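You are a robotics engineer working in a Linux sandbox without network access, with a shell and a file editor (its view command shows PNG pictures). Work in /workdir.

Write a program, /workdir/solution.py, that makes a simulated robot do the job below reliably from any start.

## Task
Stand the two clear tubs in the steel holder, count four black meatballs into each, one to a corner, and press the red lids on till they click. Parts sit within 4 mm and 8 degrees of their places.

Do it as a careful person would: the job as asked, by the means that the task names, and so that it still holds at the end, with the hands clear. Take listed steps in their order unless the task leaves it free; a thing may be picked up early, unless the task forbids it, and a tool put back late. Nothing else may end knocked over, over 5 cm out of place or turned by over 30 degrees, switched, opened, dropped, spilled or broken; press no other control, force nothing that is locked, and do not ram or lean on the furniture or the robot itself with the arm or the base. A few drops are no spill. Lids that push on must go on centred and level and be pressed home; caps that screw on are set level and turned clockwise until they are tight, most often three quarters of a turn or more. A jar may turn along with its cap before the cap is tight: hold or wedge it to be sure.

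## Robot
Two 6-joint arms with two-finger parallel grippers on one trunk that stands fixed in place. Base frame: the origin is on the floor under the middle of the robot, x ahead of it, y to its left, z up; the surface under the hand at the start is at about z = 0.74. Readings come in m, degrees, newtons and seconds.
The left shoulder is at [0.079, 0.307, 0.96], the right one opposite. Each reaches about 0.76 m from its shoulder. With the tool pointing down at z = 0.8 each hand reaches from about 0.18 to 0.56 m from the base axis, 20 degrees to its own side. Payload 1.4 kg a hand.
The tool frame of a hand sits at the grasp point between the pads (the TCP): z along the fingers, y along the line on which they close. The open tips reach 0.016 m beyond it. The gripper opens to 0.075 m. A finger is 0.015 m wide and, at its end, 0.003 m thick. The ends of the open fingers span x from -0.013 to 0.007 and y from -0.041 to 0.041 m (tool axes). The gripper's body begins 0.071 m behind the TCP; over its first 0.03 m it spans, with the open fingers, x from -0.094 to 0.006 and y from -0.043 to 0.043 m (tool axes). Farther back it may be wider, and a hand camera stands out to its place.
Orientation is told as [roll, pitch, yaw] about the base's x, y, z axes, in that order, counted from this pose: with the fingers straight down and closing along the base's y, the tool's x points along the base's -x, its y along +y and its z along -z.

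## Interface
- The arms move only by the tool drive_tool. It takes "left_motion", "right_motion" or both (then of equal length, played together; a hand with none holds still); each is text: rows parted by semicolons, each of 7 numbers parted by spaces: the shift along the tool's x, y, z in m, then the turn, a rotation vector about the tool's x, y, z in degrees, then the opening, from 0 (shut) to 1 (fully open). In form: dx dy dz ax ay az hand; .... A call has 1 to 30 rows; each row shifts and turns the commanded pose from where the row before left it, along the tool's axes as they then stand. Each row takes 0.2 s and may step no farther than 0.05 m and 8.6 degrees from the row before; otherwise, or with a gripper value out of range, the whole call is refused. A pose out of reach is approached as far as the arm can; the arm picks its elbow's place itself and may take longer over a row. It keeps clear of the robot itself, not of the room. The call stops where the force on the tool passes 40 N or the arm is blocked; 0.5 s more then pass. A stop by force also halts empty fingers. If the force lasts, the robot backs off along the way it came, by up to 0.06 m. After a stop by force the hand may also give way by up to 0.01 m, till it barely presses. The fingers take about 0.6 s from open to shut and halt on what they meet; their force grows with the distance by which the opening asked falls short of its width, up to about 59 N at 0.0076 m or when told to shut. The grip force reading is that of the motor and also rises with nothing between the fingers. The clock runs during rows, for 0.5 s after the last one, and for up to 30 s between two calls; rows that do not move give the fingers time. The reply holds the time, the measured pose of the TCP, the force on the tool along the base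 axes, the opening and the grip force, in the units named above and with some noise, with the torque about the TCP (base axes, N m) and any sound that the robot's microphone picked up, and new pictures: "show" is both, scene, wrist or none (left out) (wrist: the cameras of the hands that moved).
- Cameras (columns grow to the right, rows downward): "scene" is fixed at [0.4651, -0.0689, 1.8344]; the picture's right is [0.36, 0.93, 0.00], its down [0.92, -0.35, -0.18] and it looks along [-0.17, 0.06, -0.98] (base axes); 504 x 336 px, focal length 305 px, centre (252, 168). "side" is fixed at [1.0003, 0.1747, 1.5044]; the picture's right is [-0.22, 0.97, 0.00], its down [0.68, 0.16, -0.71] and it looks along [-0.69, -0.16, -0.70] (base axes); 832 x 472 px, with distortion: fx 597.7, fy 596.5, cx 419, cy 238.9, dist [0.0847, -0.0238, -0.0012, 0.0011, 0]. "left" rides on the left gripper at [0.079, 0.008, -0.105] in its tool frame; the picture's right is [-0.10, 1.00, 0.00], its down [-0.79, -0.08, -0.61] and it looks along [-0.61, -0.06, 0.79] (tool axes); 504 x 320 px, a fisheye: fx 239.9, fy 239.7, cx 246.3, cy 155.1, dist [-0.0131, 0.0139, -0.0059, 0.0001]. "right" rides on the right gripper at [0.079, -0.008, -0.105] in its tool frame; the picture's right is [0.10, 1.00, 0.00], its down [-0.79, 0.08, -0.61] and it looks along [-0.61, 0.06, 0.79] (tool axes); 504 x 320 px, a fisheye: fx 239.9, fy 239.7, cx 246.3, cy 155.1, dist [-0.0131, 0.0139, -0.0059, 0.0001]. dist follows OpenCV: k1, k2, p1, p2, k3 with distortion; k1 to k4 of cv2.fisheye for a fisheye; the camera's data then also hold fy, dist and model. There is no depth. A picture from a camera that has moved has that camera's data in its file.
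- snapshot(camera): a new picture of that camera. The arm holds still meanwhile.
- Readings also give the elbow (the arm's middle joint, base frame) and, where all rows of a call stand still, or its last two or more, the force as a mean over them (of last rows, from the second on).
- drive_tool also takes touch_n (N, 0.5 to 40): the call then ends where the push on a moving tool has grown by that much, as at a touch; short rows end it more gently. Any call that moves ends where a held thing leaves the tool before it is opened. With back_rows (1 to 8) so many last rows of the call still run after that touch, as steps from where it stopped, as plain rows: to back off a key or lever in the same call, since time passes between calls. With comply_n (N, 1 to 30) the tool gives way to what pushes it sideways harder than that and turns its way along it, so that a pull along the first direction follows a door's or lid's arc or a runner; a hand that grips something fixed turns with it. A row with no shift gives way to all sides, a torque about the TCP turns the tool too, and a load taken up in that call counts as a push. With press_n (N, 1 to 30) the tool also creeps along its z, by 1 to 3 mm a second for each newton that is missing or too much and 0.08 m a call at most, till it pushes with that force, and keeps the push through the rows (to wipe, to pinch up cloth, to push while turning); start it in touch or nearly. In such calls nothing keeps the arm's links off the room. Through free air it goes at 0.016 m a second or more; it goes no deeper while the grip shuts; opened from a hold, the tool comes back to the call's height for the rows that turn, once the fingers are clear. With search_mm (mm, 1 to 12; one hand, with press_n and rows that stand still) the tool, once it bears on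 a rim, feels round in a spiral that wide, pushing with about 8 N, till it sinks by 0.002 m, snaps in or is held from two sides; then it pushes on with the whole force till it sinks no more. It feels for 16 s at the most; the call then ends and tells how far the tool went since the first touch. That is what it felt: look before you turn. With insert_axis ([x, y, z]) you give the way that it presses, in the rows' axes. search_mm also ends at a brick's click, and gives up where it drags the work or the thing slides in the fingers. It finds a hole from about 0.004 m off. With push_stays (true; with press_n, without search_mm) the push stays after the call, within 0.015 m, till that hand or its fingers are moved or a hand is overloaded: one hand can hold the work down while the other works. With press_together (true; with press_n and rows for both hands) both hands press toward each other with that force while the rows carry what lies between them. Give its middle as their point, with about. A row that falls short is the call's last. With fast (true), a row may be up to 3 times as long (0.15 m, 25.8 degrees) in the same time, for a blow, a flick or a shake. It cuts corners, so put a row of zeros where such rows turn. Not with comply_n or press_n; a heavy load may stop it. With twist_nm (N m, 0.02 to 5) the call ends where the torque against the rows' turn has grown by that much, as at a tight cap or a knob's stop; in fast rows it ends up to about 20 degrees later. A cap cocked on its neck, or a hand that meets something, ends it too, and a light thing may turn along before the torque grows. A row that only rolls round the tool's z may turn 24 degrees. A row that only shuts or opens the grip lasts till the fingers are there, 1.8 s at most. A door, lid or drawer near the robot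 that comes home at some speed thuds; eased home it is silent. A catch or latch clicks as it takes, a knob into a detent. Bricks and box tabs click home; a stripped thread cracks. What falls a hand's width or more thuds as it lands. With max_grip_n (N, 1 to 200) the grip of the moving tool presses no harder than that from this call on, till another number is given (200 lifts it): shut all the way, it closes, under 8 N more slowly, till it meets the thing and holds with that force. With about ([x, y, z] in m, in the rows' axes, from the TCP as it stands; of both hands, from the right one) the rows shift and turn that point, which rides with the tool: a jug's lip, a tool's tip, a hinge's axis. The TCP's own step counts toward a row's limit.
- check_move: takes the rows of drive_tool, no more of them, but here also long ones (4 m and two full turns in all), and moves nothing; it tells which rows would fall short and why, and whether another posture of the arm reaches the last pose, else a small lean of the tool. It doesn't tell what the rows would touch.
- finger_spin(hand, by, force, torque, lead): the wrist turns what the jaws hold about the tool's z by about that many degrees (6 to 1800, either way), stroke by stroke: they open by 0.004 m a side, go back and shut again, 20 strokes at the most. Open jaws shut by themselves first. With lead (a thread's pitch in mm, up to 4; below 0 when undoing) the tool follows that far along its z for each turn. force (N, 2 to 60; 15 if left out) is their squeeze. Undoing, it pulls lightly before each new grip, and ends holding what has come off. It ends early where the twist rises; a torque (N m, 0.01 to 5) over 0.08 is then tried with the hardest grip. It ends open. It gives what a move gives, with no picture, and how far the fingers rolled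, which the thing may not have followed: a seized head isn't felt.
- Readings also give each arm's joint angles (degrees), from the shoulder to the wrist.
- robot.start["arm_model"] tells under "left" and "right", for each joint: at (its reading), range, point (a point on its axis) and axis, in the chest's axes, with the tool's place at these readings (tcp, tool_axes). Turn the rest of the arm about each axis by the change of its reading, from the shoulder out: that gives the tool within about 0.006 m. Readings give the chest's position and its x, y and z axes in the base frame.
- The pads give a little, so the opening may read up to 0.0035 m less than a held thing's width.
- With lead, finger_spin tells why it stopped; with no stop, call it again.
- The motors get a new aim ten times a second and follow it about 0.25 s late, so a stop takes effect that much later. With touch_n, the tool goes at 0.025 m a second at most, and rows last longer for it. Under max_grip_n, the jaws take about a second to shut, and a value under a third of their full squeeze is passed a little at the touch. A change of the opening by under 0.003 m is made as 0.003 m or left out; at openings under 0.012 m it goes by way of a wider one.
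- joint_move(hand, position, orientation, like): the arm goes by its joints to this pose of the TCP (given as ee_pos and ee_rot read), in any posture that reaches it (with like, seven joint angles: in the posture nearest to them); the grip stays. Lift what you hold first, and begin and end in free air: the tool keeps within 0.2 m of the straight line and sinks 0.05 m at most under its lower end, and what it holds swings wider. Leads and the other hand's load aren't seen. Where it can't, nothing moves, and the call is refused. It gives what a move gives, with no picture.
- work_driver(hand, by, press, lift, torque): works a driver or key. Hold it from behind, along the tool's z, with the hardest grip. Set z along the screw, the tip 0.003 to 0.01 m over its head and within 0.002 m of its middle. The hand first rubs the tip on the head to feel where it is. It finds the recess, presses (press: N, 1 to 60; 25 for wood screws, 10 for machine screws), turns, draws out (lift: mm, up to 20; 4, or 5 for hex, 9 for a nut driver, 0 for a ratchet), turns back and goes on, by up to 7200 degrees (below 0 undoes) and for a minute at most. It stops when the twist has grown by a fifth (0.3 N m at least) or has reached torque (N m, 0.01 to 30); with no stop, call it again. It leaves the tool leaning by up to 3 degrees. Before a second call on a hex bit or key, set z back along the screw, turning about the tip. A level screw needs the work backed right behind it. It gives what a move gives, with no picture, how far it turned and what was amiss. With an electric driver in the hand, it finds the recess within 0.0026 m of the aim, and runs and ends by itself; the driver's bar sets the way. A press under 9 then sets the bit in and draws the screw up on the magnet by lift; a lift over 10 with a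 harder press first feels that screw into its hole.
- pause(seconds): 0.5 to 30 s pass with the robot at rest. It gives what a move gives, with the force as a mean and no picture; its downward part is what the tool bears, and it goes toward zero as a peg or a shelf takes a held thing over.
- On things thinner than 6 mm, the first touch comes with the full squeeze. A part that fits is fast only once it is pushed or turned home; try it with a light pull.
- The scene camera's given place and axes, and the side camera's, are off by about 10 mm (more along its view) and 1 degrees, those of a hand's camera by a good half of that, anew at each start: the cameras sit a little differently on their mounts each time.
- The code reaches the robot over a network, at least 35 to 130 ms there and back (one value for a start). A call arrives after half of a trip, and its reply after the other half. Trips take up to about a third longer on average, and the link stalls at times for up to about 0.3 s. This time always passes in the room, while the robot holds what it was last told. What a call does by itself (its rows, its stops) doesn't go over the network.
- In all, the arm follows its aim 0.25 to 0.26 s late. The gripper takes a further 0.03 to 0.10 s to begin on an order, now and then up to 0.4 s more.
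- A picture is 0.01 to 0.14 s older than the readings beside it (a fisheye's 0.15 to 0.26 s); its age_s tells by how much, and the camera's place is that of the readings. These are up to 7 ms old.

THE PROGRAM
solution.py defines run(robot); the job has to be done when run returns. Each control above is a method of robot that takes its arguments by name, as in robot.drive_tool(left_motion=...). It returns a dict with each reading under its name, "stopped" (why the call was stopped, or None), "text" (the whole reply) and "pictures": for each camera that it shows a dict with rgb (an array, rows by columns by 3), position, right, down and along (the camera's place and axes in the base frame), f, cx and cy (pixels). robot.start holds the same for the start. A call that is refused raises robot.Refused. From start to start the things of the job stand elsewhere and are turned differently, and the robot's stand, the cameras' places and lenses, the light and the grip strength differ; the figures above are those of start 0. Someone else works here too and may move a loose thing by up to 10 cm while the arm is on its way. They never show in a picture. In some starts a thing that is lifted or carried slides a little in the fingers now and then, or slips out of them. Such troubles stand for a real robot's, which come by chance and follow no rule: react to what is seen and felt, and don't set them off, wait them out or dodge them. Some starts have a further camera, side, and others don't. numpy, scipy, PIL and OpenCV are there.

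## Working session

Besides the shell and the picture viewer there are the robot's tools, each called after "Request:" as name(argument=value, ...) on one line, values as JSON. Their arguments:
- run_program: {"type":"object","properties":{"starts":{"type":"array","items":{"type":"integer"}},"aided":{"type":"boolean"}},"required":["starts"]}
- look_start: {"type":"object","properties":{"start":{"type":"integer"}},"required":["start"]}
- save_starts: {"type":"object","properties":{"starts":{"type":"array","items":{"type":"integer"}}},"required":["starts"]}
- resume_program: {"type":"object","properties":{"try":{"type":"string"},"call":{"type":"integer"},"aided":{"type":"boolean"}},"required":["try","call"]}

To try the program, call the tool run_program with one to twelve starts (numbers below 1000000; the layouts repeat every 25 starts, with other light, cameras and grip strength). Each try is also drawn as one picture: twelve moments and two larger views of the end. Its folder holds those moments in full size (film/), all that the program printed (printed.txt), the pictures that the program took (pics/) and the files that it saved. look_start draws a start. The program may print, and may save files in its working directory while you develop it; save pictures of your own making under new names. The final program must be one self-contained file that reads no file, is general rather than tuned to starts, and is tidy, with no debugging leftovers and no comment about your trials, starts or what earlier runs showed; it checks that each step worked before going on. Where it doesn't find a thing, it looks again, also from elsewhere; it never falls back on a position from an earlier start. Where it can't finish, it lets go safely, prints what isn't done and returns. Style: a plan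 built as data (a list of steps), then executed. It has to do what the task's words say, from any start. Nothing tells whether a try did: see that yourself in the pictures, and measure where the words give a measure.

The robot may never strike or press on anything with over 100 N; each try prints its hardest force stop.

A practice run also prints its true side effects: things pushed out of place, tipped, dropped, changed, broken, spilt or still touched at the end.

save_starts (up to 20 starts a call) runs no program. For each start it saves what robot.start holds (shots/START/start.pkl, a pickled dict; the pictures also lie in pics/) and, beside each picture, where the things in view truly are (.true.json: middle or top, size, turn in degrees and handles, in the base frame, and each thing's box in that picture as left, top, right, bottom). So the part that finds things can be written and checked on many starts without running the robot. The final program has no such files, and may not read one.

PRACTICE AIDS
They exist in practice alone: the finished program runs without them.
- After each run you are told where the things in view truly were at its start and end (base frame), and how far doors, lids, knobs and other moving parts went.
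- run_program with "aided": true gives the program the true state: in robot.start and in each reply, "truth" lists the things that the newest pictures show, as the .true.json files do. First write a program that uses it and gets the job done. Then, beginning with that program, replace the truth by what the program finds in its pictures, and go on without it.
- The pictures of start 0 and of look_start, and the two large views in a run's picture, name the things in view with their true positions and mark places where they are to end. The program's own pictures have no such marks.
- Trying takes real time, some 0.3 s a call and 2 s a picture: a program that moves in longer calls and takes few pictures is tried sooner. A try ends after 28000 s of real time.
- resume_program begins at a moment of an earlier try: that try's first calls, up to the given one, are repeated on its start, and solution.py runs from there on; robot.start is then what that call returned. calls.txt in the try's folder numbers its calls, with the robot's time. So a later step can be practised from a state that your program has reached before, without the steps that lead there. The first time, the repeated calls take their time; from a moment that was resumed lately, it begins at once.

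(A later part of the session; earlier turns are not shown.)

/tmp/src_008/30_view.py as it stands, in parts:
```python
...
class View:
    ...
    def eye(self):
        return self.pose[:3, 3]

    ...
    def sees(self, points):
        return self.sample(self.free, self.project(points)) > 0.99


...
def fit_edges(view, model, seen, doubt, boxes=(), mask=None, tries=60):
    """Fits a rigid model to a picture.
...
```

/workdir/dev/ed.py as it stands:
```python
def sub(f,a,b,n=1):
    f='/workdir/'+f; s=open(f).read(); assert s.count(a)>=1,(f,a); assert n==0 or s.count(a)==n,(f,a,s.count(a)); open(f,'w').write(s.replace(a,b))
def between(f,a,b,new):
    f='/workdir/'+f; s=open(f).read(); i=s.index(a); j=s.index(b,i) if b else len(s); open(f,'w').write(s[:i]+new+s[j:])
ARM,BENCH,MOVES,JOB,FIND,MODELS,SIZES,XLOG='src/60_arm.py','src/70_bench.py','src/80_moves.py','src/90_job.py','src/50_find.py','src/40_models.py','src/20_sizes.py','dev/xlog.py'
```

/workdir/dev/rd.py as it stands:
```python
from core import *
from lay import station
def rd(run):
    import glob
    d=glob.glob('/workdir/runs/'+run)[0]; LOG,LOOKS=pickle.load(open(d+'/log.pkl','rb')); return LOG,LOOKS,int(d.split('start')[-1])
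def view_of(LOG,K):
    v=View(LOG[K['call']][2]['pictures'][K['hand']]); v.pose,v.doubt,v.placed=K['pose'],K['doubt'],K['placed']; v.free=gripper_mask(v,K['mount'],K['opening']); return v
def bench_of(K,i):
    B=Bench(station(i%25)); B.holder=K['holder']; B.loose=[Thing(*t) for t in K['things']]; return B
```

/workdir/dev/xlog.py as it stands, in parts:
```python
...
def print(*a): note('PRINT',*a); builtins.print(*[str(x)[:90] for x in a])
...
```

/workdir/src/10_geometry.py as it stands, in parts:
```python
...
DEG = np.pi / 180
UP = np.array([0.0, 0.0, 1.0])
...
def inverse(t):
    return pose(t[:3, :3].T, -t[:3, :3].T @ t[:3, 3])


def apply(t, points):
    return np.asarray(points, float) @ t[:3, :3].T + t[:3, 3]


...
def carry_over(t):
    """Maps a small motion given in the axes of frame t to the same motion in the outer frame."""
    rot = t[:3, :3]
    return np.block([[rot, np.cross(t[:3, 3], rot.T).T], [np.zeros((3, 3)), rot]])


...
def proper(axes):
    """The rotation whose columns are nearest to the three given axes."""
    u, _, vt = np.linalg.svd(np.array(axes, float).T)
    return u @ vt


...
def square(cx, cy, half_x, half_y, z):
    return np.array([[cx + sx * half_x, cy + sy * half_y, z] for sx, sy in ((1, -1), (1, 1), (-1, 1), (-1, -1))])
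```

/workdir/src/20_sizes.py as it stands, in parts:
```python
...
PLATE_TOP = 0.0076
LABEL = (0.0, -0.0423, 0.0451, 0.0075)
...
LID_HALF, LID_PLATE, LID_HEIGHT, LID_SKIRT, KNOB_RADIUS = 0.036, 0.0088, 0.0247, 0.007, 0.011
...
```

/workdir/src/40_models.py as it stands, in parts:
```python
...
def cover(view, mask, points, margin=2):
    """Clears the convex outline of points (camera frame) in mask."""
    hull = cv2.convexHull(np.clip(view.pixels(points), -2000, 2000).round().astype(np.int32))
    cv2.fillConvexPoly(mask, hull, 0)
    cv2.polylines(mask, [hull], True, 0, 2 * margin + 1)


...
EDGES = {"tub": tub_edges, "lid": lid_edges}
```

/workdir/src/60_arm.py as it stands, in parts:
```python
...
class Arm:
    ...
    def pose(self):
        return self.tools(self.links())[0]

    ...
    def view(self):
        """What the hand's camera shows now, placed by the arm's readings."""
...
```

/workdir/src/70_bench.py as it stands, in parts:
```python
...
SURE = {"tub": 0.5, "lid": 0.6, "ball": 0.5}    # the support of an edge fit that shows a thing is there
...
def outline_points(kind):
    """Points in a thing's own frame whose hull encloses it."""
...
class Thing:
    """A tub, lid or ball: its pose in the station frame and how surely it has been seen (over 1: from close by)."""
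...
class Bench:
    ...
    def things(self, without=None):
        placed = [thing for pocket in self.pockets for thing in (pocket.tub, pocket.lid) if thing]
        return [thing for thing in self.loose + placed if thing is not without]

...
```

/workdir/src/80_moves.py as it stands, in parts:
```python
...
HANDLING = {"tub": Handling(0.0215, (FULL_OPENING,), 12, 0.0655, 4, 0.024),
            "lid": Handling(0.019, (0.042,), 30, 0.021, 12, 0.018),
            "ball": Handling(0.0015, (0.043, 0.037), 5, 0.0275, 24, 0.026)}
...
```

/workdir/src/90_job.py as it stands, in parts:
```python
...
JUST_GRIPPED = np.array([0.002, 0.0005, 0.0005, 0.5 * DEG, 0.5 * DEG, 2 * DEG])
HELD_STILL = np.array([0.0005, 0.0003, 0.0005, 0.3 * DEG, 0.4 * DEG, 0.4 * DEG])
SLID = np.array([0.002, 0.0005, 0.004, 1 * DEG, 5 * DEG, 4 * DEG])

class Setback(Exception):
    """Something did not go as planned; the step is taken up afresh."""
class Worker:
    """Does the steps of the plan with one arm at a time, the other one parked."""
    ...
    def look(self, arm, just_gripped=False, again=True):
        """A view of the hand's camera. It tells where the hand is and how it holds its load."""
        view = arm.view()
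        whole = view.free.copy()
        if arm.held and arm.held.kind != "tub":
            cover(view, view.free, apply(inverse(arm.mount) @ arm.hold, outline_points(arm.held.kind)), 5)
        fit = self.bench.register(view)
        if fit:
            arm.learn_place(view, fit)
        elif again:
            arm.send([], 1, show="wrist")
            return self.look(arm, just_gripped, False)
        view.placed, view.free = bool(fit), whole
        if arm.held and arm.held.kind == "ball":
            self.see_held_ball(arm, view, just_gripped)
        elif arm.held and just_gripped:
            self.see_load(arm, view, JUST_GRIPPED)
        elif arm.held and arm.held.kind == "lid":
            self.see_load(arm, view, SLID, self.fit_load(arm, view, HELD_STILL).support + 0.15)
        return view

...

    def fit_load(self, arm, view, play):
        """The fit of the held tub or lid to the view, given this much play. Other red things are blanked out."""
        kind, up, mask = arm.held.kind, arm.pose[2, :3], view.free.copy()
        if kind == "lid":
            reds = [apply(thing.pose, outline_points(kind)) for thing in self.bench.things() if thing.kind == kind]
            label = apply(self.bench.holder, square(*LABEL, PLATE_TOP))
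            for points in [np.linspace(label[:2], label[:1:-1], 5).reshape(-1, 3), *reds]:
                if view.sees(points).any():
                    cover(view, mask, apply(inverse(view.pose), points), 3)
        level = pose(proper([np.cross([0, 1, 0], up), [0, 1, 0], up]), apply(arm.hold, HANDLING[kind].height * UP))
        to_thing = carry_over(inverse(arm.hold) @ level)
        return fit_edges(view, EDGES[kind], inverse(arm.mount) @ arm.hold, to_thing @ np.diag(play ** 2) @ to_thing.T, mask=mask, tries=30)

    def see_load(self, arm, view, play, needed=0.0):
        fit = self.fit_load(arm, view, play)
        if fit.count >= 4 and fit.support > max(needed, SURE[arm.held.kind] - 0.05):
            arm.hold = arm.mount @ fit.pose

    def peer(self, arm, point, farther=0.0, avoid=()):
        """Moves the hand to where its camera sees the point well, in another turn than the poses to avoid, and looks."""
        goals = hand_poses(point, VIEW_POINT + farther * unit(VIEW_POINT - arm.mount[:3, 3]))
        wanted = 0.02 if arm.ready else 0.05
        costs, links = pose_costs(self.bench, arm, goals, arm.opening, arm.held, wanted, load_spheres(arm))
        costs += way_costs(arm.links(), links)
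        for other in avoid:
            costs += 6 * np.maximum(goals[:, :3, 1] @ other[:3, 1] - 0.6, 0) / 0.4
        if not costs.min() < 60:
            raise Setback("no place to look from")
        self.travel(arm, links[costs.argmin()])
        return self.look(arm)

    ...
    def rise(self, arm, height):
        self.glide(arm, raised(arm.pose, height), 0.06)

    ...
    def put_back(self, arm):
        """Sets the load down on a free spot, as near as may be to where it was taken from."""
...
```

```bash
cd /workdir; sed -n 261,500p src/90_job*; cat dev/xlog.py
```

```text
                thing.score -= 0.3
                raise Setback(f"the {kind} is out of reach")
            if np.abs(arm.miss(goal(HOVER)) / tolerance(0.015, 0.02, 12, 16)).max() < 1:
                break
        if abs(arm.opening - grasp.opening) > 0.003:
            arm.set_fingers(grasp.opening)
        self.glide(arm, goal(handling.clear), show=True)
        self.sight(arm, thing, 0.03)
        self.trim(arm, goal(handling.clear), CLOSELY)
        self.expect(arm, goal(handling.clear), 3 * CLOSELY)
        self.glide(arm, goal(), 0.05)
        if arm.miss(goal())[2] < -0.007:
            self.glide(arm, goal(handling.clear))
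            raise Setback(f"the fingers came down on the {kind}")
        self.trim(arm, goal(), LOOSELY, 3)
        arm.set_fingers(0, handling.force, show="wrist")
        if abs(arm.opening - handling.width) > 0.005:
            arm.set_fingers(grasp.opening)
            self.glide(arm, goal(HOVER))
            self.bench.vain.append((kind, thing.pose))
            raise Setback(f"the fingers missed the {kind}")
        self.bench.loose.remove(thing)
        arm.held, arm.hold = thing, inverse(arm.pose) @ thing.pose
        arm.hold[1, 3] -= apply(arm.hold, handling.height * UP)[1]
        self.look(arm, just_gripped=True)
        self.glide(arm, goal(0.035))
        return arm

    # ---- setting things down

    def bring(self, arm, goal, within):
        """Brings the load to the tool pose that goal() gives for the present hold, by turns looking and correcting."""
        self.travel_to(arm, raised(goal(), 0.02))
        if not self.look(arm).placed:
            raise self.mishap("the holder is not where it was seen")
        self.glide(arm, goal(), 0.06, show=True)
        for left in range(4, -1, -1):
            self.look(arm)
            near = np.abs(arm.miss(goal()) / within).max() < 2.5
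            if self.trim(arm, goal(), within, 6):
                if near:
                    return
            elif left:
                self.rise(arm, 0.008)
                self.glide(arm, goal(), 0.04, show=True)
        self.expect(arm, goal(), 2 * within)

    def pick_pose(self, arm, goals, opening, extra=0.0, wanted=0.008):
        """Which of these tool poses suits best to set the load down from; puts the load back if none will do."""
        costs, links = pose_costs(self.bench, arm, goals, opening, wanted=wanted, rise=0.025)
        costs += extra + way_costs(arm.links(), links)
        if not costs.min() < 120:
            self.put_back(arm)
            raise Setback("the place is out of reach with this grip")
        return costs.argmin()

    def hook(self, arm, target):
        """Sets the tub or lid in hand on the target, corner first; returns that corner and the tool pose for any stage."""
        stages, opening = HOOKING[arm.held.kind], HANDLING[arm.held.kind].openings[0]
        options = list(itertools.product(quarters(target), square(0, 0, 1, 1, 0)))
        first, last = (np.array([hooked(target, *option, stage) for option in options]) @ inverse(arm.hold)
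                       for stage in (stages[0], stages[-1]))
        option = options[self.pick_pose(arm, first, opening, pose_costs(self.bench, arm, last, opening)[0])]

        def goal(stage=stages[0]):
            return hooked(target, *option, stage) @ inverse(arm.hold)

        self.bring(arm, goal, FOR_HOOKING)
        arm.clicked = False
        for stage in stages[1:]:
            self.glide(arm, goal(stage), 0.02, free=False, show=stage is stages[-1])
        return option[1], goal

    def rise(self, arm, height):
        self.glide(arm, raised(arm.pose, height), 0.06)

    def let_go(self, arm, opening, height=0.03):
        thing, arm.held = arm.held, None
        thing.pose = arm.pose @ arm.hold
        arm.set_fingers(opening)
        self.rise(arm, height)
        return thing

    def put_back(self, arm):
        """Sets the load down on a free spot, as near as may be to where it was taken from."""
        spots, opening = free_spots(self.bench, arm.held), HANDLING[arm.held.kind].openings[-1]
        goals = spots @ inverse(arm.hold)
        costs, links = pose_costs(self.bench, arm, raised(goals, 0.005), opening, load=load_spheres(arm), rise=0.035)
        costs += way_costs(arm.links(), links) + 15 * np.linalg.norm(spots[:, :2, 3] - arm.held.pose[:2, 3], axis=1)
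        if not np.isfinite(costs.min()):
            raise Setback(f"there is no place to put the {arm.held.kind} down")
        spot = spots[costs.argmin()]
        self.travel_to(arm, raised(spot @ inverse(arm.hold), 0.03))
        self.look(arm)
        self.glide(arm, spot @ inverse(arm.hold), 0.04, free=False)
        arm.relax()
        self.bench.loose.append(self.let_go(arm, opening))

    def inspect(self, arm, pocket, corner=None):
        """Looks into a pocket: whether a tub stands there and which corners hold a ball. What is amiss gets more looks."""
        views, poses = [], []
        for _ in range(3):
            view = self.peer(arm, apply(self.bench.seat(pocket), [0, 0, 0.015]), 0, poses)
            poses.append(arm.pose)
            views += [view] * view.placed
            if view.placed and not pocket.tub and len(views) > 1:
                self.bench.see_tub(views, pocket)
            if view.placed and pocket.tub:
                self.bench.see_balls(view, pocket)
                if corner is None or corner in pocket.balls:
                    return

    def seat(self, pocket):
        seat = self.bench.seat(pocket)
        arm = self.fetch("tub", seat)
        pocket.nest = self.hook(arm, seat)[0]
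        self.look(arm)
        if (arm.pose @ arm.hold)[2, 3] > seat[2, 3] + 0.003:
            self.rise(arm, 0.02)
            self.put_back(arm)
            raise Setback("the tub caught on the holder")
        arm.relax()
        self.let_go(arm, FULL_OPENING)
        self.inspect(arm, pocket)
        if not pocket.tub:
            raise self.mishap("the tub does not stand in the holder")

    def fill(self, pocket, corner):
        arm = self.fetch("ball", pose(None, pocket.cell(corner)))
        opening = arm.opening + 0.008

        def goals():
            return drop_poses(arm, pocket.cell(0.96 * np.array(corner)), pocket.rim()[2, 3], opening, arm.hold[:3, 3])

        tipped = np.arccos(np.clip((goals() @ arm.hold)[:, 2, 2], -1, 1))
        best = self.pick_pose(arm, goals(), opening, tipping_cost(tipped), 0.004)
        self.bring(arm, lambda: goals()[best], FOR_DROPPING)
        self.let_go(arm, opening, 0.015)
        self.inspect(arm, pocket, corner)
        if corner not in pocket.balls:
            raise self.mishap("the ball does not lie in its corner")

    def close(self, pocket):
        arm = self.fetch("lid", pocket.rim())
        goal, stopped = self.hook(arm, pocket.rim())[1], None
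        for force in PRESS_FORCES:
            if not arm.clicked and not stopped:
                stopped = arm.push(goal((-0.002, 0, -0.005)), -force * UP)
        if not arm.clicked:
            arm.press(HARDEST_PRESS)
        arm.relax()
        self.check(arm, None)
        if not arm.clicked:
            self.rise(arm, 0.025)
            raise Setback("the lid did not click")
        pocket.lid = arm.held
        self.let_go(arm, HANDLING["lid"].openings[0])

    # ---- the plan

    def find_bench(self):
        """Parks both arms and finds the station with the fixed cameras or, failing that, from high up with a hand's."""
        for arm in self.arms:
            arm.sync()
            self.park(arm)
        self.fixed_views()
        for (arm, side), (x, y) in itertools.product(zip(self.arms, (-1, 1)), ((0.34, 0.2), (0.42, 0.1), (0.34, 0.05))):
            if not self.bench:
                if self.active not in (None, arm):
                    self.park(self.active)
                self.active = arm
                self.travel_to(arm, pose(turn([0, -15 * DEG, 0]) @ TOOL_DOWN, (x, side * y, 0.98)))
                self.find_station(arm.view())
        if not self.bench:
            raise Setback("the holder is not found")
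        self.survey()

    def state(self, step):
        """Whether the step is done, and whether what it builds on is."""
        if step.action == "find_bench" or not self.bench:
            return bool(self.bench), step.action == "find_bench"
        pocket = self.bench.pockets[step.pocket]
        return {"seat": (pocket.tub, True), "fill": (step.corner in pocket.balls, pocket.tub and not pocket.lid),
                "close": (pocket.lid, len(pocket.balls) == len(CORNERS))}[step.action]

    def do(self, step):
        for arm in self.arms:
            arm.shunned = []
        for _ in range(ATTEMPTS):
            try:
                if self.in_doubt and self.bench:
                    self.take_bearings()
                done, due = self.state(step)
                if done or not due:
                    return
                arguments = [] if step.pocket is None else [self.bench.pockets[step.pocket]]
                getattr(self, step.action)(*arguments, *[step.corner] * bool(step.corner))
            except (Setback, self.robot.Refused) as setback:
                print(f"{step.text}: {setback}")
                if self.active:
                    self.active.shunned.append(self.active.links())

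    def withdraw(self):
        """Puts down whatever is still held and takes the hands clear."""
        for _ in range(3):
            try:
                for arm in self.arms:
                    if arm.held:
                        self.take_turn(arm)
                        self.put_back(arm)
                return self.take_turn(None)
            except (Setback, self.robot.Refused) as setback:
                print(f"withdraw: {setback}")


Step = namedtuple("Step", "text action pocket corner", defaults=(None, None))
PLAN = ([Step("find the things", "find_bench")]
        + [Step(f"stand tub {k + 1} in the holder", "seat", k) for k in (0, 1)]
        + [Step(f"put ball {n + 1} into tub {k + 1}", "fill", k, corner) for k in (0, 1) for n, corner in enumerate(CORNERS)]
        + [Step(f"press the lid onto tub {k + 1}", "close", k) for k in (0, 1)])
ATTEMPTS = 10


def run(robot):
    worker = Worker(robot)
    for step in PLAN:
        worker.do(step)
    worker.withdraw()
    for step in PLAN:
        if not worker.state(step)[0]:
            print("not done:", step.text)


import pickle, traceback, time, builtins
LOG=[]; LOOKS=[]; OUT=open('notes.txt','w')
U=np.array([1e3,1e3,1e3,57.3,57.3,57.3])
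np.set_printoptions(precision=1,suppress=True,linewidth=250)
def note(*a): builtins.print('[%d]'%(len(LOG)-1),*a,file=OUT,flush=True)
def print(*a): note('PRINT',*a); builtins.print(*[str(x)[:90] for x in a])
NAMES={'tub':'portion','lid':'lid','ball':'ball'}
class Rec:
    def __init__(s,r): s.seen={}; s._r=r; s.start=r.start; s.Refused=r.Refused; s.truth=[]; s.F=None; LOG.append(('start',{},r.start)); s.see(r.start)
    def see(s,r):
        if r.get('truth'):
            s.watch(r['truth'])
            s.truth=r['truth']; h=[t for t in s.truth if 'holder' in t['name']]
            if h and s.F is None:
                k=np.round((np.array(h[0]['centre'][:2])-[.4293,-.0472])/.035355); s.F=flat(*(np.array([.4293,-.0472])+k*.035355),.75,-135*DEG)
    def watch(s,T):
        old=s.seen
        for t in T:
            if 'holder' in t['name'] or 'shirt' in t['name'] or 'board' in t['name']:
                o=old.get(t['name']); c=np.array(t['centre'])
                if o is None or np.abs(o-c).max()>.0025:
                    old[t['name']]=c
                    if o is not None: note('MOVED',t['name'],(c-o)*1e3,t.get('yaw'))
    def local(s): return [(t['name'],apply(inverse(s.F),t['centre']),t.get('yaw',0)+135,t.get('tilt',0)) for t in s.truth] if s.F is not None else []
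    def err(s,kind,where):
        c=apply(where,[0,0,{'tub':.0168,'lid':.0123,'ball':0}[kind]]); T=[t for t in s.local() if NAMES[kind] in t[0]]
        if not T: return ''
        t=min(T,key=lambda t:np.linalg.norm(t[1]-c))
        return 'err %s'%((c-t[1])*1e3)+('' if kind=='ball' else ' yaw %.1f tilt %.1f/%d'%(wrap(yaw_of(where)/DEG-t[2],90),tilt_of(where)/DEG,t[3]))
    def __getattr__(s,n):
        def f(**k):
            r=getattr(s._r,n)(**k); LOG.append((n,k,r)); s.see(r)
            extra=[l for l in r.get('text','').split('\n') if l and not l.startswith(('left_','right_','clock','chest','stops so far','left joints','right joints','taken'))]
            if extra or r.get('stopped'): note('   >>',r.get('stopped'),extra)
            return r
        return f
def after(cls,name,fn):
    old=getattr(cls,name)
    def new(self,*a,**k):
        n=len(LOG); out=old(self,*a,**k); fn(self,out,len(LOG)-n,*a,**k); return out
    setattr(cls,name,new)
def before(cls,name,fn):
    old=getattr(cls,name)
    def new(self,*a,**k): fn(self,*a,**k); return old(self,*a,**k)
    setattr(cls,name,new)
def mm(p): return (np.asarray(p)[:3,3]*1e3).round().astype(int).tolist()
R=None; LAST={}
def _look(w,view,n,arm,*a,**k):
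    f=LAST.get('fit')
    note('look',arm.hand[0],'%.2f/%d'%(f.support,f.count) if f else 'UNPLACED','local',six_of(inverse(arm.pose)@inverse(arm.local)@arm.pose)*U,('held '+R.err(arm.held.kind,arm.pose@arm.hold)+' in %s'%(six_of(arm.hold)[:3]*1e3)) if arm.held else '')
    LOOKS.append(dict(call=len(LOG)-1,hand=arm.hand,pose=view.pose,doubt=view.doubt,placed=view.placed,mount=arm.mount,opening=arm.opening,held=arm.held and arm.held.kind,hold=arm.hold,truth=R.local(),holder=w.bench.holder,tool=arm.pose,tubs=[p.tub and p.tub.pose for p in w.bench.pockets],things=[(t.kind,t.pose,t.score) for t in w.bench.things()]))
after(Worker,'look',_look)
after(Bench,'register',lambda b,out,n,view:LAST.update(fit=out))
after(Bench,'refresh',lambda b,out,n,view,target,span,kinds:note('  shown',['%s %.2f %s'%(t.kind,t.score,R.err(t.kind,t.pose)) if t is target else '%s%s'%(t.kind,mm(t.pose)[:2]) for t in out]))
after(Bench,'take_stock',lambda b,out,n,*a:note('stock',['%s%s%.2f'%(t.kind,mm(t.pose)[:2],t.score) for t in b.loose]))
after(Worker,'trim',lambda w,out,n,arm,goal,*a:note('  trim',n,out,arm.miss(goal)*U))
after(Worker,'glide',lambda w,out,n,arm,goal,*a,**k:note('  glide',arm.miss(goal)*U,'F',arm.force))
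after(Worker,'travel',lambda w,out,n,arm,end,**k:note('  travel',n,mm(arm.pose),(end-arm.links())/DEG))
def _grasp(w,g,n,things,arms,target):
    if g:
        t=g.thing.pose@g.hold; note('grasp',g.arm.hand,g.thing.kind,mm(g.thing.pose),'cost %.1f open %d lean %d yaw %d'%(g.cost,g.opening*1e3,np.arccos(-t[2,2])/DEG,np.arctan2(t[1,1],t[0,1])/DEG))
    else: note('no grasp',len(things))
after(Worker,'best_grasp',_grasp)
after(Arm,'set_fingers',lambda a,out,n,opening,*x,**k:note('  fingers %.1f -> %.1f %.1fN'%(opening*1e3,a.opening*1e3,a.reply[a.hand+'_grasp_force'])))
after(Arm,'find_mount',lambda a,out,n:note('mount',out))
after(Arm,'push',lambda a,out,n,goal,force,*x:note('  push',force,'miss',a.miss(goal)*U,'F',a.force))
after(Worker,'inspect',lambda w,out,n,arm,p,*a:note('inspect',p.tub and R.err('tub',p.tub.pose),{k:(v*1e3).round(1).tolist() for k,v in enumerate(p.balls.values())},p.tub and [((t[1]-p.tub.pose[:3,3])*1e3).round().astype(int).tolist() for t in R.local() if 'ball' in t[0] and np.linalg.norm(t[1][:2]-p.tub.pose[:2,3])<.045]))
before(Worker,'do',lambda w,step:note('=====',step.text,'cpu %d'%time.process_time()))
after(Worker,'hook',lambda w,out,n,arm,t:note('hooked',out[0][:2],(inverse(t)@arm.pose@arm.hold)[:3,3]*1e3))
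after(Bench,'see_tub',lambda b,out,n,views,p:note('see_tub',bool(p.tub),np.array([100*b.fit(v,'tub',b.seat(p),spread(.001,.0005,.5,1)).support for v in views])))
after(Arm,'press',lambda a,out,n,force:note('  press',force,out,'F',a.force))
_run=run
def run(robot):
    global R
    R=Rec(robot)
    try: _run(R)
    except Exception: note(traceback.format_exc()); raise
    finally: pickle.dump((LOG,LOOKS),open('log.pkl','wb'))
```

```bash
cd /workdir/dev; cat t_lidhold.py; cat creep.py; cat drops.py; cat lay.py | head -40; cat ../notes.txt | head -5
```

```text
from rd import *
import glob,types
np.set_printoptions(precision=1,suppress=True,linewidth=220)
for d in sorted(glob.glob('/workdir/runs/'+sys.argv[1])):
    LOG,LOOKS,s=rd(d.split('/')[-1]); hold=None; out=[]
    for K in LOOKS:
        if K['held']!='lid': hold=None; continue
        if hold is None: hold=K['hold']
        w=Worker.__new__(Worker); w.bench=bench_of(K,s); arm=types.SimpleNamespace(held=Thing('lid',np.eye(4),1),pose=K['tool'],hold=hold,mount=K['mount'])
        v=view_of(LOG,K); a,b=w.fit_load(arm,v,HELD_STILL),w.fit_load(arm,v,SLID)
        fake=types.SimpleNamespace(**vars(arm)); fake.hold=inverse(K['tool'])@raised(K['tool']@hold,.004)
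        c,e=w.fit_load(fake,v,HELD_STILL),w.fit_load(fake,v,SLID)
        out.append('%d:%.2f/%d %.2f | %.2f %.2f %.1f'%(K['call'],a.support,a.count,b.support,c.support,e.support,1e3*np.linalg.norm((K['mount']@e.pose-hold)[:3,3])))
    print(s,*out[:9],sep='; ')
from rd import *
import sys
np.set_printoptions(precision=1,suppress=True,linewidth=220)
import glob
R=[]
for d in sorted(glob.glob('/workdir/runs/'+sys.argv[1])):
    LOG,LOOKS,s=rd(d.split('/')[-1])
    for i,(n,k,r) in enumerate(LOG):
        if 'max_grip_n' in k:
            h='left' if 'left_motion' in k else 'right'; p=LOG[i-1][2]
            if h+'_joint angles' not in LOG[i-2][2] or h+'_ee_pos' not in p: continue
            m=np.subtract(r[h+'_ee_pos'],p[h+'_ee_pos'])*1e3
            typ='close' if k['max_grip_n']<200 else 'release' if p[h+'_grasp_force']>3 else 'open'
            dj=np.subtract(r[h+'_joint angles'],p[h+'_joint angles'])[JOINTS]; pj=np.subtract(p[h+'_joint angles'],LOG[i-2][2][h+'_joint angles'])[JOINTS]
            R.append((typ,d[-3:],i,np.linalg.norm(m),m,dj,pj,r['clock']-p['clock'],p[h+'_gripper_width'],len(LOG[i-1][1].get(h+'_motion','').split(';'))))
for typ in('open','release','close'):
    X=[r for r in R if r[0]==typ]; print(typ,len(X),np.percentile([r[3] for r in X],[25,50,75,90,100]),'joint rms',np.sqrt(np.mean([r[5]**2 for r in X],0))*10,'along last',np.mean([r[5]*np.sign(r[6]) for r in X],0)*10)
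    for r in sorted(X,key=lambda r:-r[3])[:int(sys.argv[2])]: print('  ',r[1],r[2],r[4],r[5],'prev',r[6],'dt%.1f w%.0f rows%d'%(r[7],r[8]*1e3,r[9]))
from rd import *
def incell(T,near):
    tb=min((t for t in T if 'portion' in t['name']),key=lambda t:np.linalg.norm(np.subtract(t['centre'],near)),default=None)
    if not tb: return None,[]
    F=flat(*tb['centre'][:2],tb['centre'][2]-.0168,(wrap(tb['yaw']+135,90)-135)*DEG)
    return F,[(apply(inverse(F),t['centre'])*1e3,t) for t in T if 'ball' in t['name'] and np.abs(apply(inverse(F),t['centre'])[:2]).max()<.035]
def drops(run):
    LOG,LOOKS,i=rd(run); out=[]
    for c,(n,k,r) in enumerate(LOG):
        h='right' if 'right_motion' in k else 'left'
        if k.get('max_grip_n')==200 and .022<LOG[c-1][2].get(h+'_gripper_width',0)<.0305 and LOG[c-1][2][h+'_grasp_force']>3:
            F,B=incell(LOG[c-1][2].get('truth') or [],r[h+'_ee_pos'])
            B=[b for b in B if b[0][2]>30]
            if not B: continue
            p=B[0][0]; S=[]
            for d in(0,1,2):
                A=incell(LOG[c+d][2]['truth'],r[h+'_ee_pos'])[1]; S.append(min(A,key=lambda b:np.linalg.norm(b[0][:2]-p[:2])) if A else (np.zeros(3),{'tilt':0}))
            R=F[:3,:3].T@tool_of(r,h)[:3,:3]; s=np.sign(p[:2])
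            out.append((i,c,p*[*s,1],[x[0]*[*s,1] for x in S],R[:2,1]*s,np.degrees(np.arccos(-R[2,2])),B[0][1]['tilt'],S[-1][1]['tilt'],r[h+'_gripper_width']-LOG[c-1][2][h+'_gripper_width']))
    return out
if __name__=='__main__':
    np.set_printoptions(precision=1)
    for o in drops(sys.argv[1]): print(o[1],o[2],'->',*o[3],'y',o[4],'lean %d'%o[5],o[6],o[7])
from core import *
def station(i):
    T=data.truth(i); h=data.named(T,'holder')
    b=h[0]['centre'] if h else (.4646,-.0826)
    k=np.round((np.array(b[:2])-[.4293,-.0472])/.035355); return flat(*(np.array([.4293,-.0472])+k*.035355),.75,-135*DEG)
if __name__=='__main__':
  print(set(t['name'] for i in range(25) for t in data.truth(i)))
  for i in range(25):
    F=station(i); T=data.truth(i); f=lambda t:(apply(inverse(F),t['centre'])*1e3).round().astype(int).tolist()
    print(i,F[:2,3].round(3),'tub',[f(t)+[int(wrap(t['yaw']+135,90)),t['tilt']] for t in data.named(T,'portion')],'lid',[f(t)+[int(wrap(t['yaw']+135,90)),t['tilt']] for t in data.named(T,'lid')])
    print('    ',' '.join('%d,%d,%d'%tuple(f(t)) for t in data.named(T,'ball')))
  print(data.named(data.truth(1),'shirt'))
```

```bash
cd /workdir/dev; cat > t_lidhold2.py <<'E'
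from rd import *
import glob,types
np.set_printoptions(precision=1,suppress=True,linewidth=220)
for d in sorted(glob.glob('/workdir/runs/'+sys.argv[1])):
    LOG,LOOKS,s=rd(d.split('/')[-1]); hold=None; out=[]
    for K in LOOKS:
        if K['held']!='lid': hold=None; continue
        if hold is None: hold=K['hold']
        w=Worker.__new__(Worker); w.bench=bench_of(K,s); arm=types.SimpleNamespace(held=Thing('lid',np.eye(4),1),pose=K['tool'],hold=hold,mount=K['mount'])
        v=view_of(LOG,K); b=w.fit_load(arm,v,SLID)
        C=square(0,0,LID_HALF,LID_HALF,0); m=apply(K['mount']@b.pose,C)-apply(hold,C)
        out.append('%d:%.2f/%d c%.1f m%.1f'%(K['call'],b.support,b.count,1e3*np.linalg.norm(m.mean(0)),1e3*np.linalg.norm(m,axis=1).max()))
    print(s,*out[:12],sep='; ')
E
OMP_NUM_THREADS=1 python t_lidhold2.py '014*'
```

```text
102; 195:0.92/26 c0.4 m0.5; 197:0.92/23 c0.5 m0.7; 198:0.92/23 c0.6 m0.8; 209:0.88/23 c0.6 m1.9; 211:0.89/19 c0.8 m2.3; 212:0.87/21 c1.3 m3.2
103; 180:0.89/24 c0.9 m2.7; 182:0.86/20 c1.5 m1.6; 183:0.86/20 c1.6 m1.7; 194:0.91/19 c0.8 m2.4; 196:0.91/13 c0.1 m0.3; 197:0.91/15 c3.0 m3.6; 207:0.91/14 c3.0 m3.4; 208:0.91/14 c2.9 m3.1; 213:0.86/15 c2.9 m2.9; 224:0.91/15 c4.1 m6.7; 225:0.85/15 c4.0 m6.3; 233:0.92/14 c3.8 m5.7
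138; 203:0.92/23 c0.1 m0.1; 205:0.90/23 c0.4 m0.6; 206:0.88/23 c0.1 m0.3; 225:0.92/22 c0.5 m1.1; 227:0.92/19 c0.3 m0.8; 228:0.92/19 c0.3 m0.9
204; 159:0.90/24 c0.9 m2.2; 161:0.86/22 c2.0 m2.2; 162:0.85/22 c2.2 m4.2; 174:0.92/21 c0.7 m2.2; 176:0.92/12 c0.3 m0.6; 177:0.92/14 c0.6 m2.0
205; 209:0.92/24 c0.3 m0.7; 211:0.92/25 c0.4 m0.7; 212:0.92/25 c0.3 m0.6; 229:0.91/21 c0.7 m2.2; 231:0.86/16 c2.4 m2.6; 232:0.91/17 c2.2 m2.4
209; 178:0.84/25 c0.6 m0.9; 180:0.92/25 c1.8 m2.2; 181:0.92/25 c1.8 m2.0; 196:0.90/23 c0.7 m2.4; 198:0.89/14 c1.9 m3.6; 199:0.86/15 c1.5 m1.8
```

```bash
cd /workdir/dev; cat > /tmp/e1.py <<'E'
from ed import *
sub(JOB,'''            self.see_load(arm, view, JUST_GRIPPED)
        elif arm.held and arm.held.kind == "lid":
            self.see_load(arm, view, SLID, self.fit_load(arm, view, HELD_STILL).support + 0.15)
''','''            self.see_load(arm, view, JUST_GRIPPED, SURE[arm.held.kind] - 0.05)
        elif arm.held and arm.held.kind == "lid":
            self.see_load(arm, view, SLID, 0.8, least=0.003)
''')
between(JOB,'    def fit_load(','    def peer(','''    def see_load(self, arm, view, play, support, least=0.0):
        """Finds the held tub or lid, given this much play; a shift of under least is put down to the picture."""
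        kind, up, mask = arm.held.kind, arm.pose[2, :3], view.free.copy()
        if kind == "lid":
            reds = [apply(thing.pose, outline_points(kind)) for thing in self.bench.things() if thing.kind == kind]
            label = apply(self.bench.holder, square(*LABEL, PLATE_TOP))
            for points in [np.linspace(label[:2], label[:1:-1], 5).reshape(-1, 3), *reds]:
                if view.sees(points).any():
                    cover(view, mask, apply(inverse(view.pose), points), 3)
        level = pose(proper([np.cross([0, 1, 0], up), [0, 1, 0], up]), apply(arm.hold, HANDLING[kind].height * UP))
        to_thing = carry_over(inverse(arm.hold) @ level)
        doubt = to_thing @ np.diag(play ** 2) @ to_thing.T
        fit = fit_edges(view, EDGES[kind], inverse(arm.mount) @ arm.hold, doubt, mask=mask, tries=30)
        if fit.count >= 4 and fit.support > support and np.linalg.norm((arm.mount @ fit.pose - arm.hold)[:3, 3]) >= least:
            arm.hold = arm.mount @ fit.pose

''')
sub(JOB,'''HELD_STILL = np.array([0.0005, 0.0003, 0.0005, 0.3 * DEG, 0.4 * DEG, 0.4 * DEG])
''','')
sub(JOB,'''            self.rise(arm, 0.025)
            raise Setback("the lid did not click")''','''            self.rise(arm, 0.025)
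            if len(arm.shunned) % 2:
                self.put_back(arm)
            raise Setback("the lid did not click")''')
E
PYTHONPATH=. python /tmp/e1.py; cd ..; dev/mk dev/xlog.py; OMP_NUM_THREADS=1 timeout 500 python dev/smoke.py '008*' 200 2>&1 | tail -8
```

```text
stand tub 1 in the holder: the tub caught on the holder
not done: put ball 1 into tub 1
not done: press the lid onto tub 1
```

Request:
run_program(starts=[301,306,308,310,312,324], aided=true)

```text
start 301: the program ran to its end; ended at 621 s after 233 calls; force stops 0; side effects: none; picture: runs/015_start301/film.png
truly, at the start (base frame, m): portion tub middle [0.425, 0.148, 0.766], turned 128.0 degrees; boiled meatball middle [0.558, -0.053, 0.764], turned -100.0 degrees; boiled meatball middle [0.68, -0.108, 0.753], turned -132.0 degrees; boiled meatball middle [0.495, -0.134, 0.764], turned -97.0 degrees; boiled meatball middle [0.459, -0.17, 0.764], turned -42.0 degrees; portion tub middle [0.308, 0.003, 0.767], turned -135.0 degrees; boiled meatball middle [0.619, -0.179, 0.753], turned -147.0 degrees; boiled meatball middle [0.394, -0.264, 0.763], turned 3.0 degrees; boiled meatball middle [0.528, -0.168, 0.764], turned -167.0 degrees; boiled meatball middle [0.494, -0.201, 0.764], turned -33.0 degrees; tub lid middle [0.257, -0.104, 0.762], turned -135.0 degrees; tub lid middle [0.349, -0.196, 0.762], turned -135.0 degrees; grey work board middle [0.407, -0.081, 0.753], turned -135.0 degrees; tub holder middle [0.429, -0.047, 0.759], turned -135.0 degrees; red t-shirt middle [0.632, 0.148, 0.784], its own corners (two of the hem, then the upper outer ends) [[0.572, 0.076, 0.743], [0.626, 0.169, 0.742], [0.667, 0.0, 0.752], [0.541, 0.141, 0.741]], the middle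 of its top edge [0.733, 0.203, 0.745], 12% lying open
truly, at the end (base frame, m): portion tub middle [0.401, -0.086, 0.775], turned 135.0 degrees; boiled meatball middle [0.399, -0.105, 0.773], turned -117.0 degrees; boiled meatball middle [0.4, -0.065, 0.773], turned -118.0 degrees; boiled meatball middle [0.445, -0.021, 0.773], turned -81.0 degrees; boiled meatball middle [0.424, -0.087, 0.773], turned -38.0 degrees; portion tub middle [0.468, -0.02, 0.775], turned -135.0 degrees; boiled meatball middle [0.381, -0.087, 0.773], turned -134.0 degrees; boiled meatball middle [0.466, -0.041, 0.773], turned 17.0 degrees; boiled meatball middle [0.49, -0.019, 0.773], turned -136.0 degrees; boiled meatball middle [0.468, 0.003, 0.773], turned 12.0 degrees; tub lid middle [0.468, -0.02, 0.798], turned -135.0 degrees; tub lid middle [0.401, -0.086, 0.798], turned -135.0 degrees
stand tub 2 in the holder: the tub caught on the holder

start 306: the program ran to its end; ended at 503 s after 195 calls; force stops 0; side effects: none; picture: runs/015_start306/film.png
truly, at the start (base frame, m): portion tub middle [0.35, 0.046, 0.767], turned -135.0 degrees; boiled meatball middle [0.456, 0.057, 0.753], turned -30.0 degrees; boiled meatball middle [0.357, 0.126, 0.763], turned 47.0 degrees; boiled meatball middle [0.389, -0.305, 0.763], turned -145.0 degrees; boiled meatball middle [0.424, -0.205, 0.764], turned -42.0 degrees; portion tub middle [0.272, -0.032, 0.767], turned -135.0 degrees; boiled meatball middle [0.513, -0.026, 0.763], turned -45.0 degrees; boiled meatball middle [0.508, -0.119, 0.764], turned -13.0 degrees; boiled meatball middle [0.485, -0.168, 0.764], turned 158.0 degrees; boiled meatball middle [0.458, -0.237, 0.764], turned -33.0 degrees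; tub lid middle [0.221, -0.139, 0.762], turned -135.0 degrees; tub lid middle [0.271, -0.233, 0.762], turned 11.0 degrees; grey work board middle [0.371, -0.117, 0.753], turned -135.0 degrees; tub holder middle [0.394, -0.083, 0.759], turned -135.0 degrees; red t-shirt middle [0.597, 0.112, 0.784], its own corners (two of the hem, then the upper outer ends) [[0.536, 0.04, 0.743], [0.591, 0.133, 0.742], [0.631, -0.036, 0.752], [0.506, 0.106, 0.741]], the middle of its top edge [0.698, 0.168, 0.745], 12% lying open
truly, at the end (base frame, m): portion tub middle [0.367, -0.123, 0.775], turned -135.0 degrees; boiled meatball middle [0.364, -0.145, 0.773], turned -41.0 degrees; boiled meatball middle [0.364, -0.102, 0.773], turned 36.0 degrees; boiled meatball middle [0.435, -0.076, 0.773], turned -113.0 degrees; boiled meatball middle [0.39, -0.122, 0.773], turned -27.0 degrees; portion tub middle [0.434, -0.055, 0.775], turned -135.0 degrees; boiled meatball middle [0.346, -0.123, 0.773], turned -46.0 degrees; boiled meatball middle [0.413, -0.057, 0.773], turned 1.0 degrees; boiled meatball middle [0.457, -0.056, 0.773], turned 174.0 degrees; boiled meatball middle [0.435, -0.035, 0.773], turned 1.0 degrees; tub lid middle [0.367, -0.123, 0.798], turned -135.0 degrees; tub lid middle [0.434, -0.055, 0.798], turned 45.0 degrees

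start 308: the program ran to its end; ended at 567 s after 218 calls; force stops 0; side effects: none; picture: runs/015_start308/film.png
truly, at the start (base frame, m): portion tub middle [0.421, 0.033, 0.767], turned 56.0 degrees; boiled meatball middle [0.64, -0.014, 0.751], turned 44.0 degrees; boiled meatball middle [0.602, -0.174, 0.764], turned 6.0 degrees; boiled meatball middle [0.465, -0.03, 0.763], turned 97.0 degrees; boiled meatball middle [0.496, -0.327, 0.763], turned -9.0 degrees; portion tub middle [0.35, -0.056, 0.767], turned 2.0 degrees; boiled meatball middle [0.67, -0.165, 0.764], turned 158.0 degrees; boiled meatball middle [0.611, -0.243, 0.764], turned -75.0 degrees; boiled meatball middle [0.426, -0.225, 0.763], turned 47.0 degrees; boiled meatball middle [0.564, -0.272, 0.764], turned -33.0 degrees; tub lid middle [0.327, -0.175, 0.762], turned -135.0 degrees; tub lid middle [0.379, -0.277, 0.762], turned -132.0 degrees; grey work board middle [0.477, -0.152, 0.753], turned -135.0 degrees; tub holder middle [0.5, -0.118, 0.759], turned -135.0 degrees
truly, at the end (base frame, m): portion tub middle [0.539, -0.089, 0.775], turned 45.0 degrees; boiled meatball middle [0.471, -0.179, 0.771], turned 53.0 degrees; boiled meatball middle [0.498, -0.158, 0.773], turned 44.0 degrees; boiled meatball middle [0.539, -0.069, 0.773], turned 69.0 degrees; boiled meatball middle [0.517, -0.091, 0.773], turned -67.0 degrees; portion tub middle [0.473, -0.158, 0.775], turned -45.0 degrees; boiled meatball middle [0.472, -0.137, 0.773], turned 174.0 degrees; boiled meatball middle [0.45, -0.157, 0.773], turned -59.0 degrees; boiled meatball middle [0.54, -0.111, 0.773], turned 45.0 degrees; boiled meatball middle [0.561, -0.09, 0.773], turned 15.0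 degrees; tub lid middle [0.473, -0.158, 0.798], turned -135.0 degrees; tub lid middle [0.539, -0.089, 0.798], turned -45.0 degrees

start 310: the program ran to its end; ended at 704 s after 275 calls; force stops 0; side effects: none; picture: runs/015_start310/film.png
truly, at the start (base frame, m): portion tub middle [0.475, 0.017, 0.767], turned 150.0 degrees; boiled meatball middle [0.373, 0.04, 0.753], turned -71.0 degrees; boiled meatball middle [0.602, -0.174, 0.764], turned 6.0 degrees; boiled meatball middle [0.631, -0.068, 0.763], turned -39.0 degrees; boiled meatball middle [0.53, -0.24, 0.764], turned -42.0 degrees; portion tub middle [0.344, -0.044, 0.767], turned 157.0 degrees; boiled meatball middle [0.703, -0.225, 0.753], turned -65.0 degrees; boiled meatball middle [0.674, -0.166, 0.764], turned -158.0 degrees; boiled meatball middle [0.578, -0.269, 0.764], turned 19.0 degrees; boiled meatball middle [0.53, -0.339, 0.763], turned 50.0 degrees; tub lid middle [0.327, -0.175, 0.762], turned -135.0 degrees; tub lid middle [0.411, -0.297, 0.762], turned -1.0 degrees; tub holder middle [0.5, -0.118, 0.759], turned -135.0 degrees; grey work board middle [0.477, -0.152, 0.753], turned -135.0 degrees
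truly, at the end (base frame, m): portion tub middle [0.473, -0.158, 0.775], turned 135.0 degrees; boiled meatball middle [0.516, -0.091, 0.773], turned -115.0 degrees; boiled meatball middle [0.559, -0.092, 0.773], turned 4.0 degrees; boiled meatball middle [0.472, -0.137, 0.772], turned -39.0 degrees; boiled meatball middle [0.497, -0.158, 0.773], turned -41.0 degrees; portion tub middle [0.539, -0.09, 0.775], turned -135.0 degrees; boiled meatball middle [0.477, -0.179, 0.773], turned -47.0 degrees; boiled meatball middle [0.452, -0.159, 0.773], turned -143.0 degrees; boiled meatball middle [0.538, -0.071, 0.773], turned 75.0 degrees; boiled meatball middle [0.538, -0.113, 0.773], turned 52.0 degrees; tub lid middle [0.539, -0.09, 0.798], turned -45.0 degrees; tub lid middle [0.473, -0.158, 0.798], turned 45.0 degrees
put ball 4 into tub 2: the fingers came down on the ball
put ball 4 into tub 2: the fingers came down on the ball

start 312: the program ran to its end; ended at 474 s after 185 calls; force stops 0; side effects: none; picture: runs/015_start312/film.png
truly, at the start (base frame, m): portion tub middle [0.344, 0.082, 0.767], turned -143.0 degrees; boiled meatball middle [0.549, -0.028, 0.753], turned -116.0 degrees; boiled meatball middle [0.496, -0.138, 0.764], turned 6.0 degrees; boiled meatball middle [0.639, -0.096, 0.751], turned 55.0 degrees; boiled meatball middle [0.424, -0.205, 0.764], turned -42.0 degrees; portion tub middle [0.272, -0.032, 0.767], turned -135.0 degrees; boiled meatball middle [0.476, 0.017, 0.763], turned -41.0 degrees; boiled meatball middle [0.551, -0.168, 0.764], turned 129.0 degrees; boiled meatball middle [0.372, -0.274, 0.763], turned -36.0 degrees; boiled meatball middle [0.458, -0.237, 0.764], turned -33.0 degrees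; tub lid middle [0.221, -0.139, 0.762], turned -135.0 degrees; tub lid middle [0.286, -0.24, 0.762], turned 120.0 degrees; tub holder middle [0.394, -0.083, 0.759], turned -135.0 degrees; grey work board middle [0.371, -0.117, 0.753], turned -135.0 degrees; red t-shirt middle [0.597, 0.112, 0.784], its own corners (two of the hem, then the upper outer ends) [[0.536, 0.04, 0.743], [0.591, 0.133, 0.742], [0.631, -0.036, 0.752], [0.506, 0.106, 0.741]], the middle of its top edge [0.698, 0.168, 0.745], 12% lying open
truly, at the end (base frame, m): portion tub middle [0.435, -0.055, 0.775], turned -135.0 degrees; boiled meatball middle [0.366, -0.098, 0.773], turned -107.0 degrees; boiled meatball middle [0.414, -0.055, 0.773], turned 19.0 degrees; boiled meatball middle [0.367, -0.148, 0.771], turned 73.0 degrees; boiled meatball middle [0.435, -0.078, 0.773], turned -35.0 degrees; portion tub middle [0.367, -0.123, 0.775], turned -135.0 degrees; boiled meatball middle [0.387, -0.123, 0.773], turned -57.0 degrees; boiled meatball middle [0.345, -0.123, 0.773], turned 145.0 degrees; boiled meatball middle [0.438, -0.034, 0.773], turned -5.0 degrees; boiled meatball middle [0.457, -0.055, 0.773], turned -14.0 degrees; tub lid middle [0.367, -0.123, 0.798], turned -135.0 degrees; tub lid middle [0.435, -0.055, 0.798], turned 135.0 degrees

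start 324: the program ran to its end; ended at 475 s after 177 calls; force stops 0; side effects: none; picture: runs/015_start324/film.png
truly, at the start (base frame, m): portion tub middle [0.365, 0.098, 0.767], turned -67.0 degrees; boiled meatball middle [0.531, 0.018, 0.751], turned 148.0 degrees; boiled meatball middle [0.496, -0.138, 0.764], turned 6.0 degrees; boiled meatball middle [0.579, -0.253, 0.751], turned 142.0 degrees; boiled meatball middle [0.424, -0.205, 0.764], turned -42.0 degrees; portion tub middle [0.28, -0.047, 0.767], turned 123.0 degrees; boiled meatball middle [0.31, -0.184, 0.763], turned 1.0 degrees; boiled meatball middle [0.556, -0.163, 0.764], turned 62.0 degrees; boiled meatball middle [0.336, -0.251, 0.763], turned 123.0 degrees; boiled meatball middle [0.458, -0.237, 0.764], turned -33.0 degrees; tub lid middle [0.221, -0.139, 0.762], turned -135.0 degrees; tub lid middle [0.395, -0.296, 0.762], turned -35.0 degrees; tub holder middle [0.394, -0.083, 0.759], turned -135.0 degrees; grey work board middle [0.371, -0.117, 0.753], turned -135.0 degrees; red t-shirt middle [0.597, 0.112, 0.784], its own corners (two of the hem, then the upper outer ends) [[0.536, 0.04, 0.743], [0.591, 0.133, 0.742], [0.631, -0.036, 0.752], [0.506, 0.106, 0.741]], the middle of its top edge [0.698, 0.168, 0.745], 12% lying open
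truly, at the end (base frame, m): portion tub middle [0.367, -0.123, 0.775], turned -45.0 degrees; boiled meatball middle [0.366, -0.1, 0.773], turned 141.0 degrees; boiled meatball middle [0.413, -0.057, 0.773], turned 22.0 degrees; boiled meatball middle [0.389, -0.121, 0.771], turned 170.0 degrees; boiled meatball middle [0.345, -0.121, 0.773], turned -28.0 degrees; portion tub middle [0.435, -0.055, 0.775], turned 135.0 degrees; boiled meatball middle [0.434, -0.078, 0.773], turned -1.0 degrees; boiled meatball middle [0.368, -0.144, 0.773], turned 61.0 degrees; boiled meatball middle [0.435, -0.032, 0.773], turned 153.0 degrees; boiled meatball middle [0.457, -0.055, 0.773], turned -4.0 degrees; tub lid middle [0.367, -0.123, 0.798], turned -135.0 degrees; tub lid middle [0.435, -0.055, 0.798], turned -45.0 degrees
```

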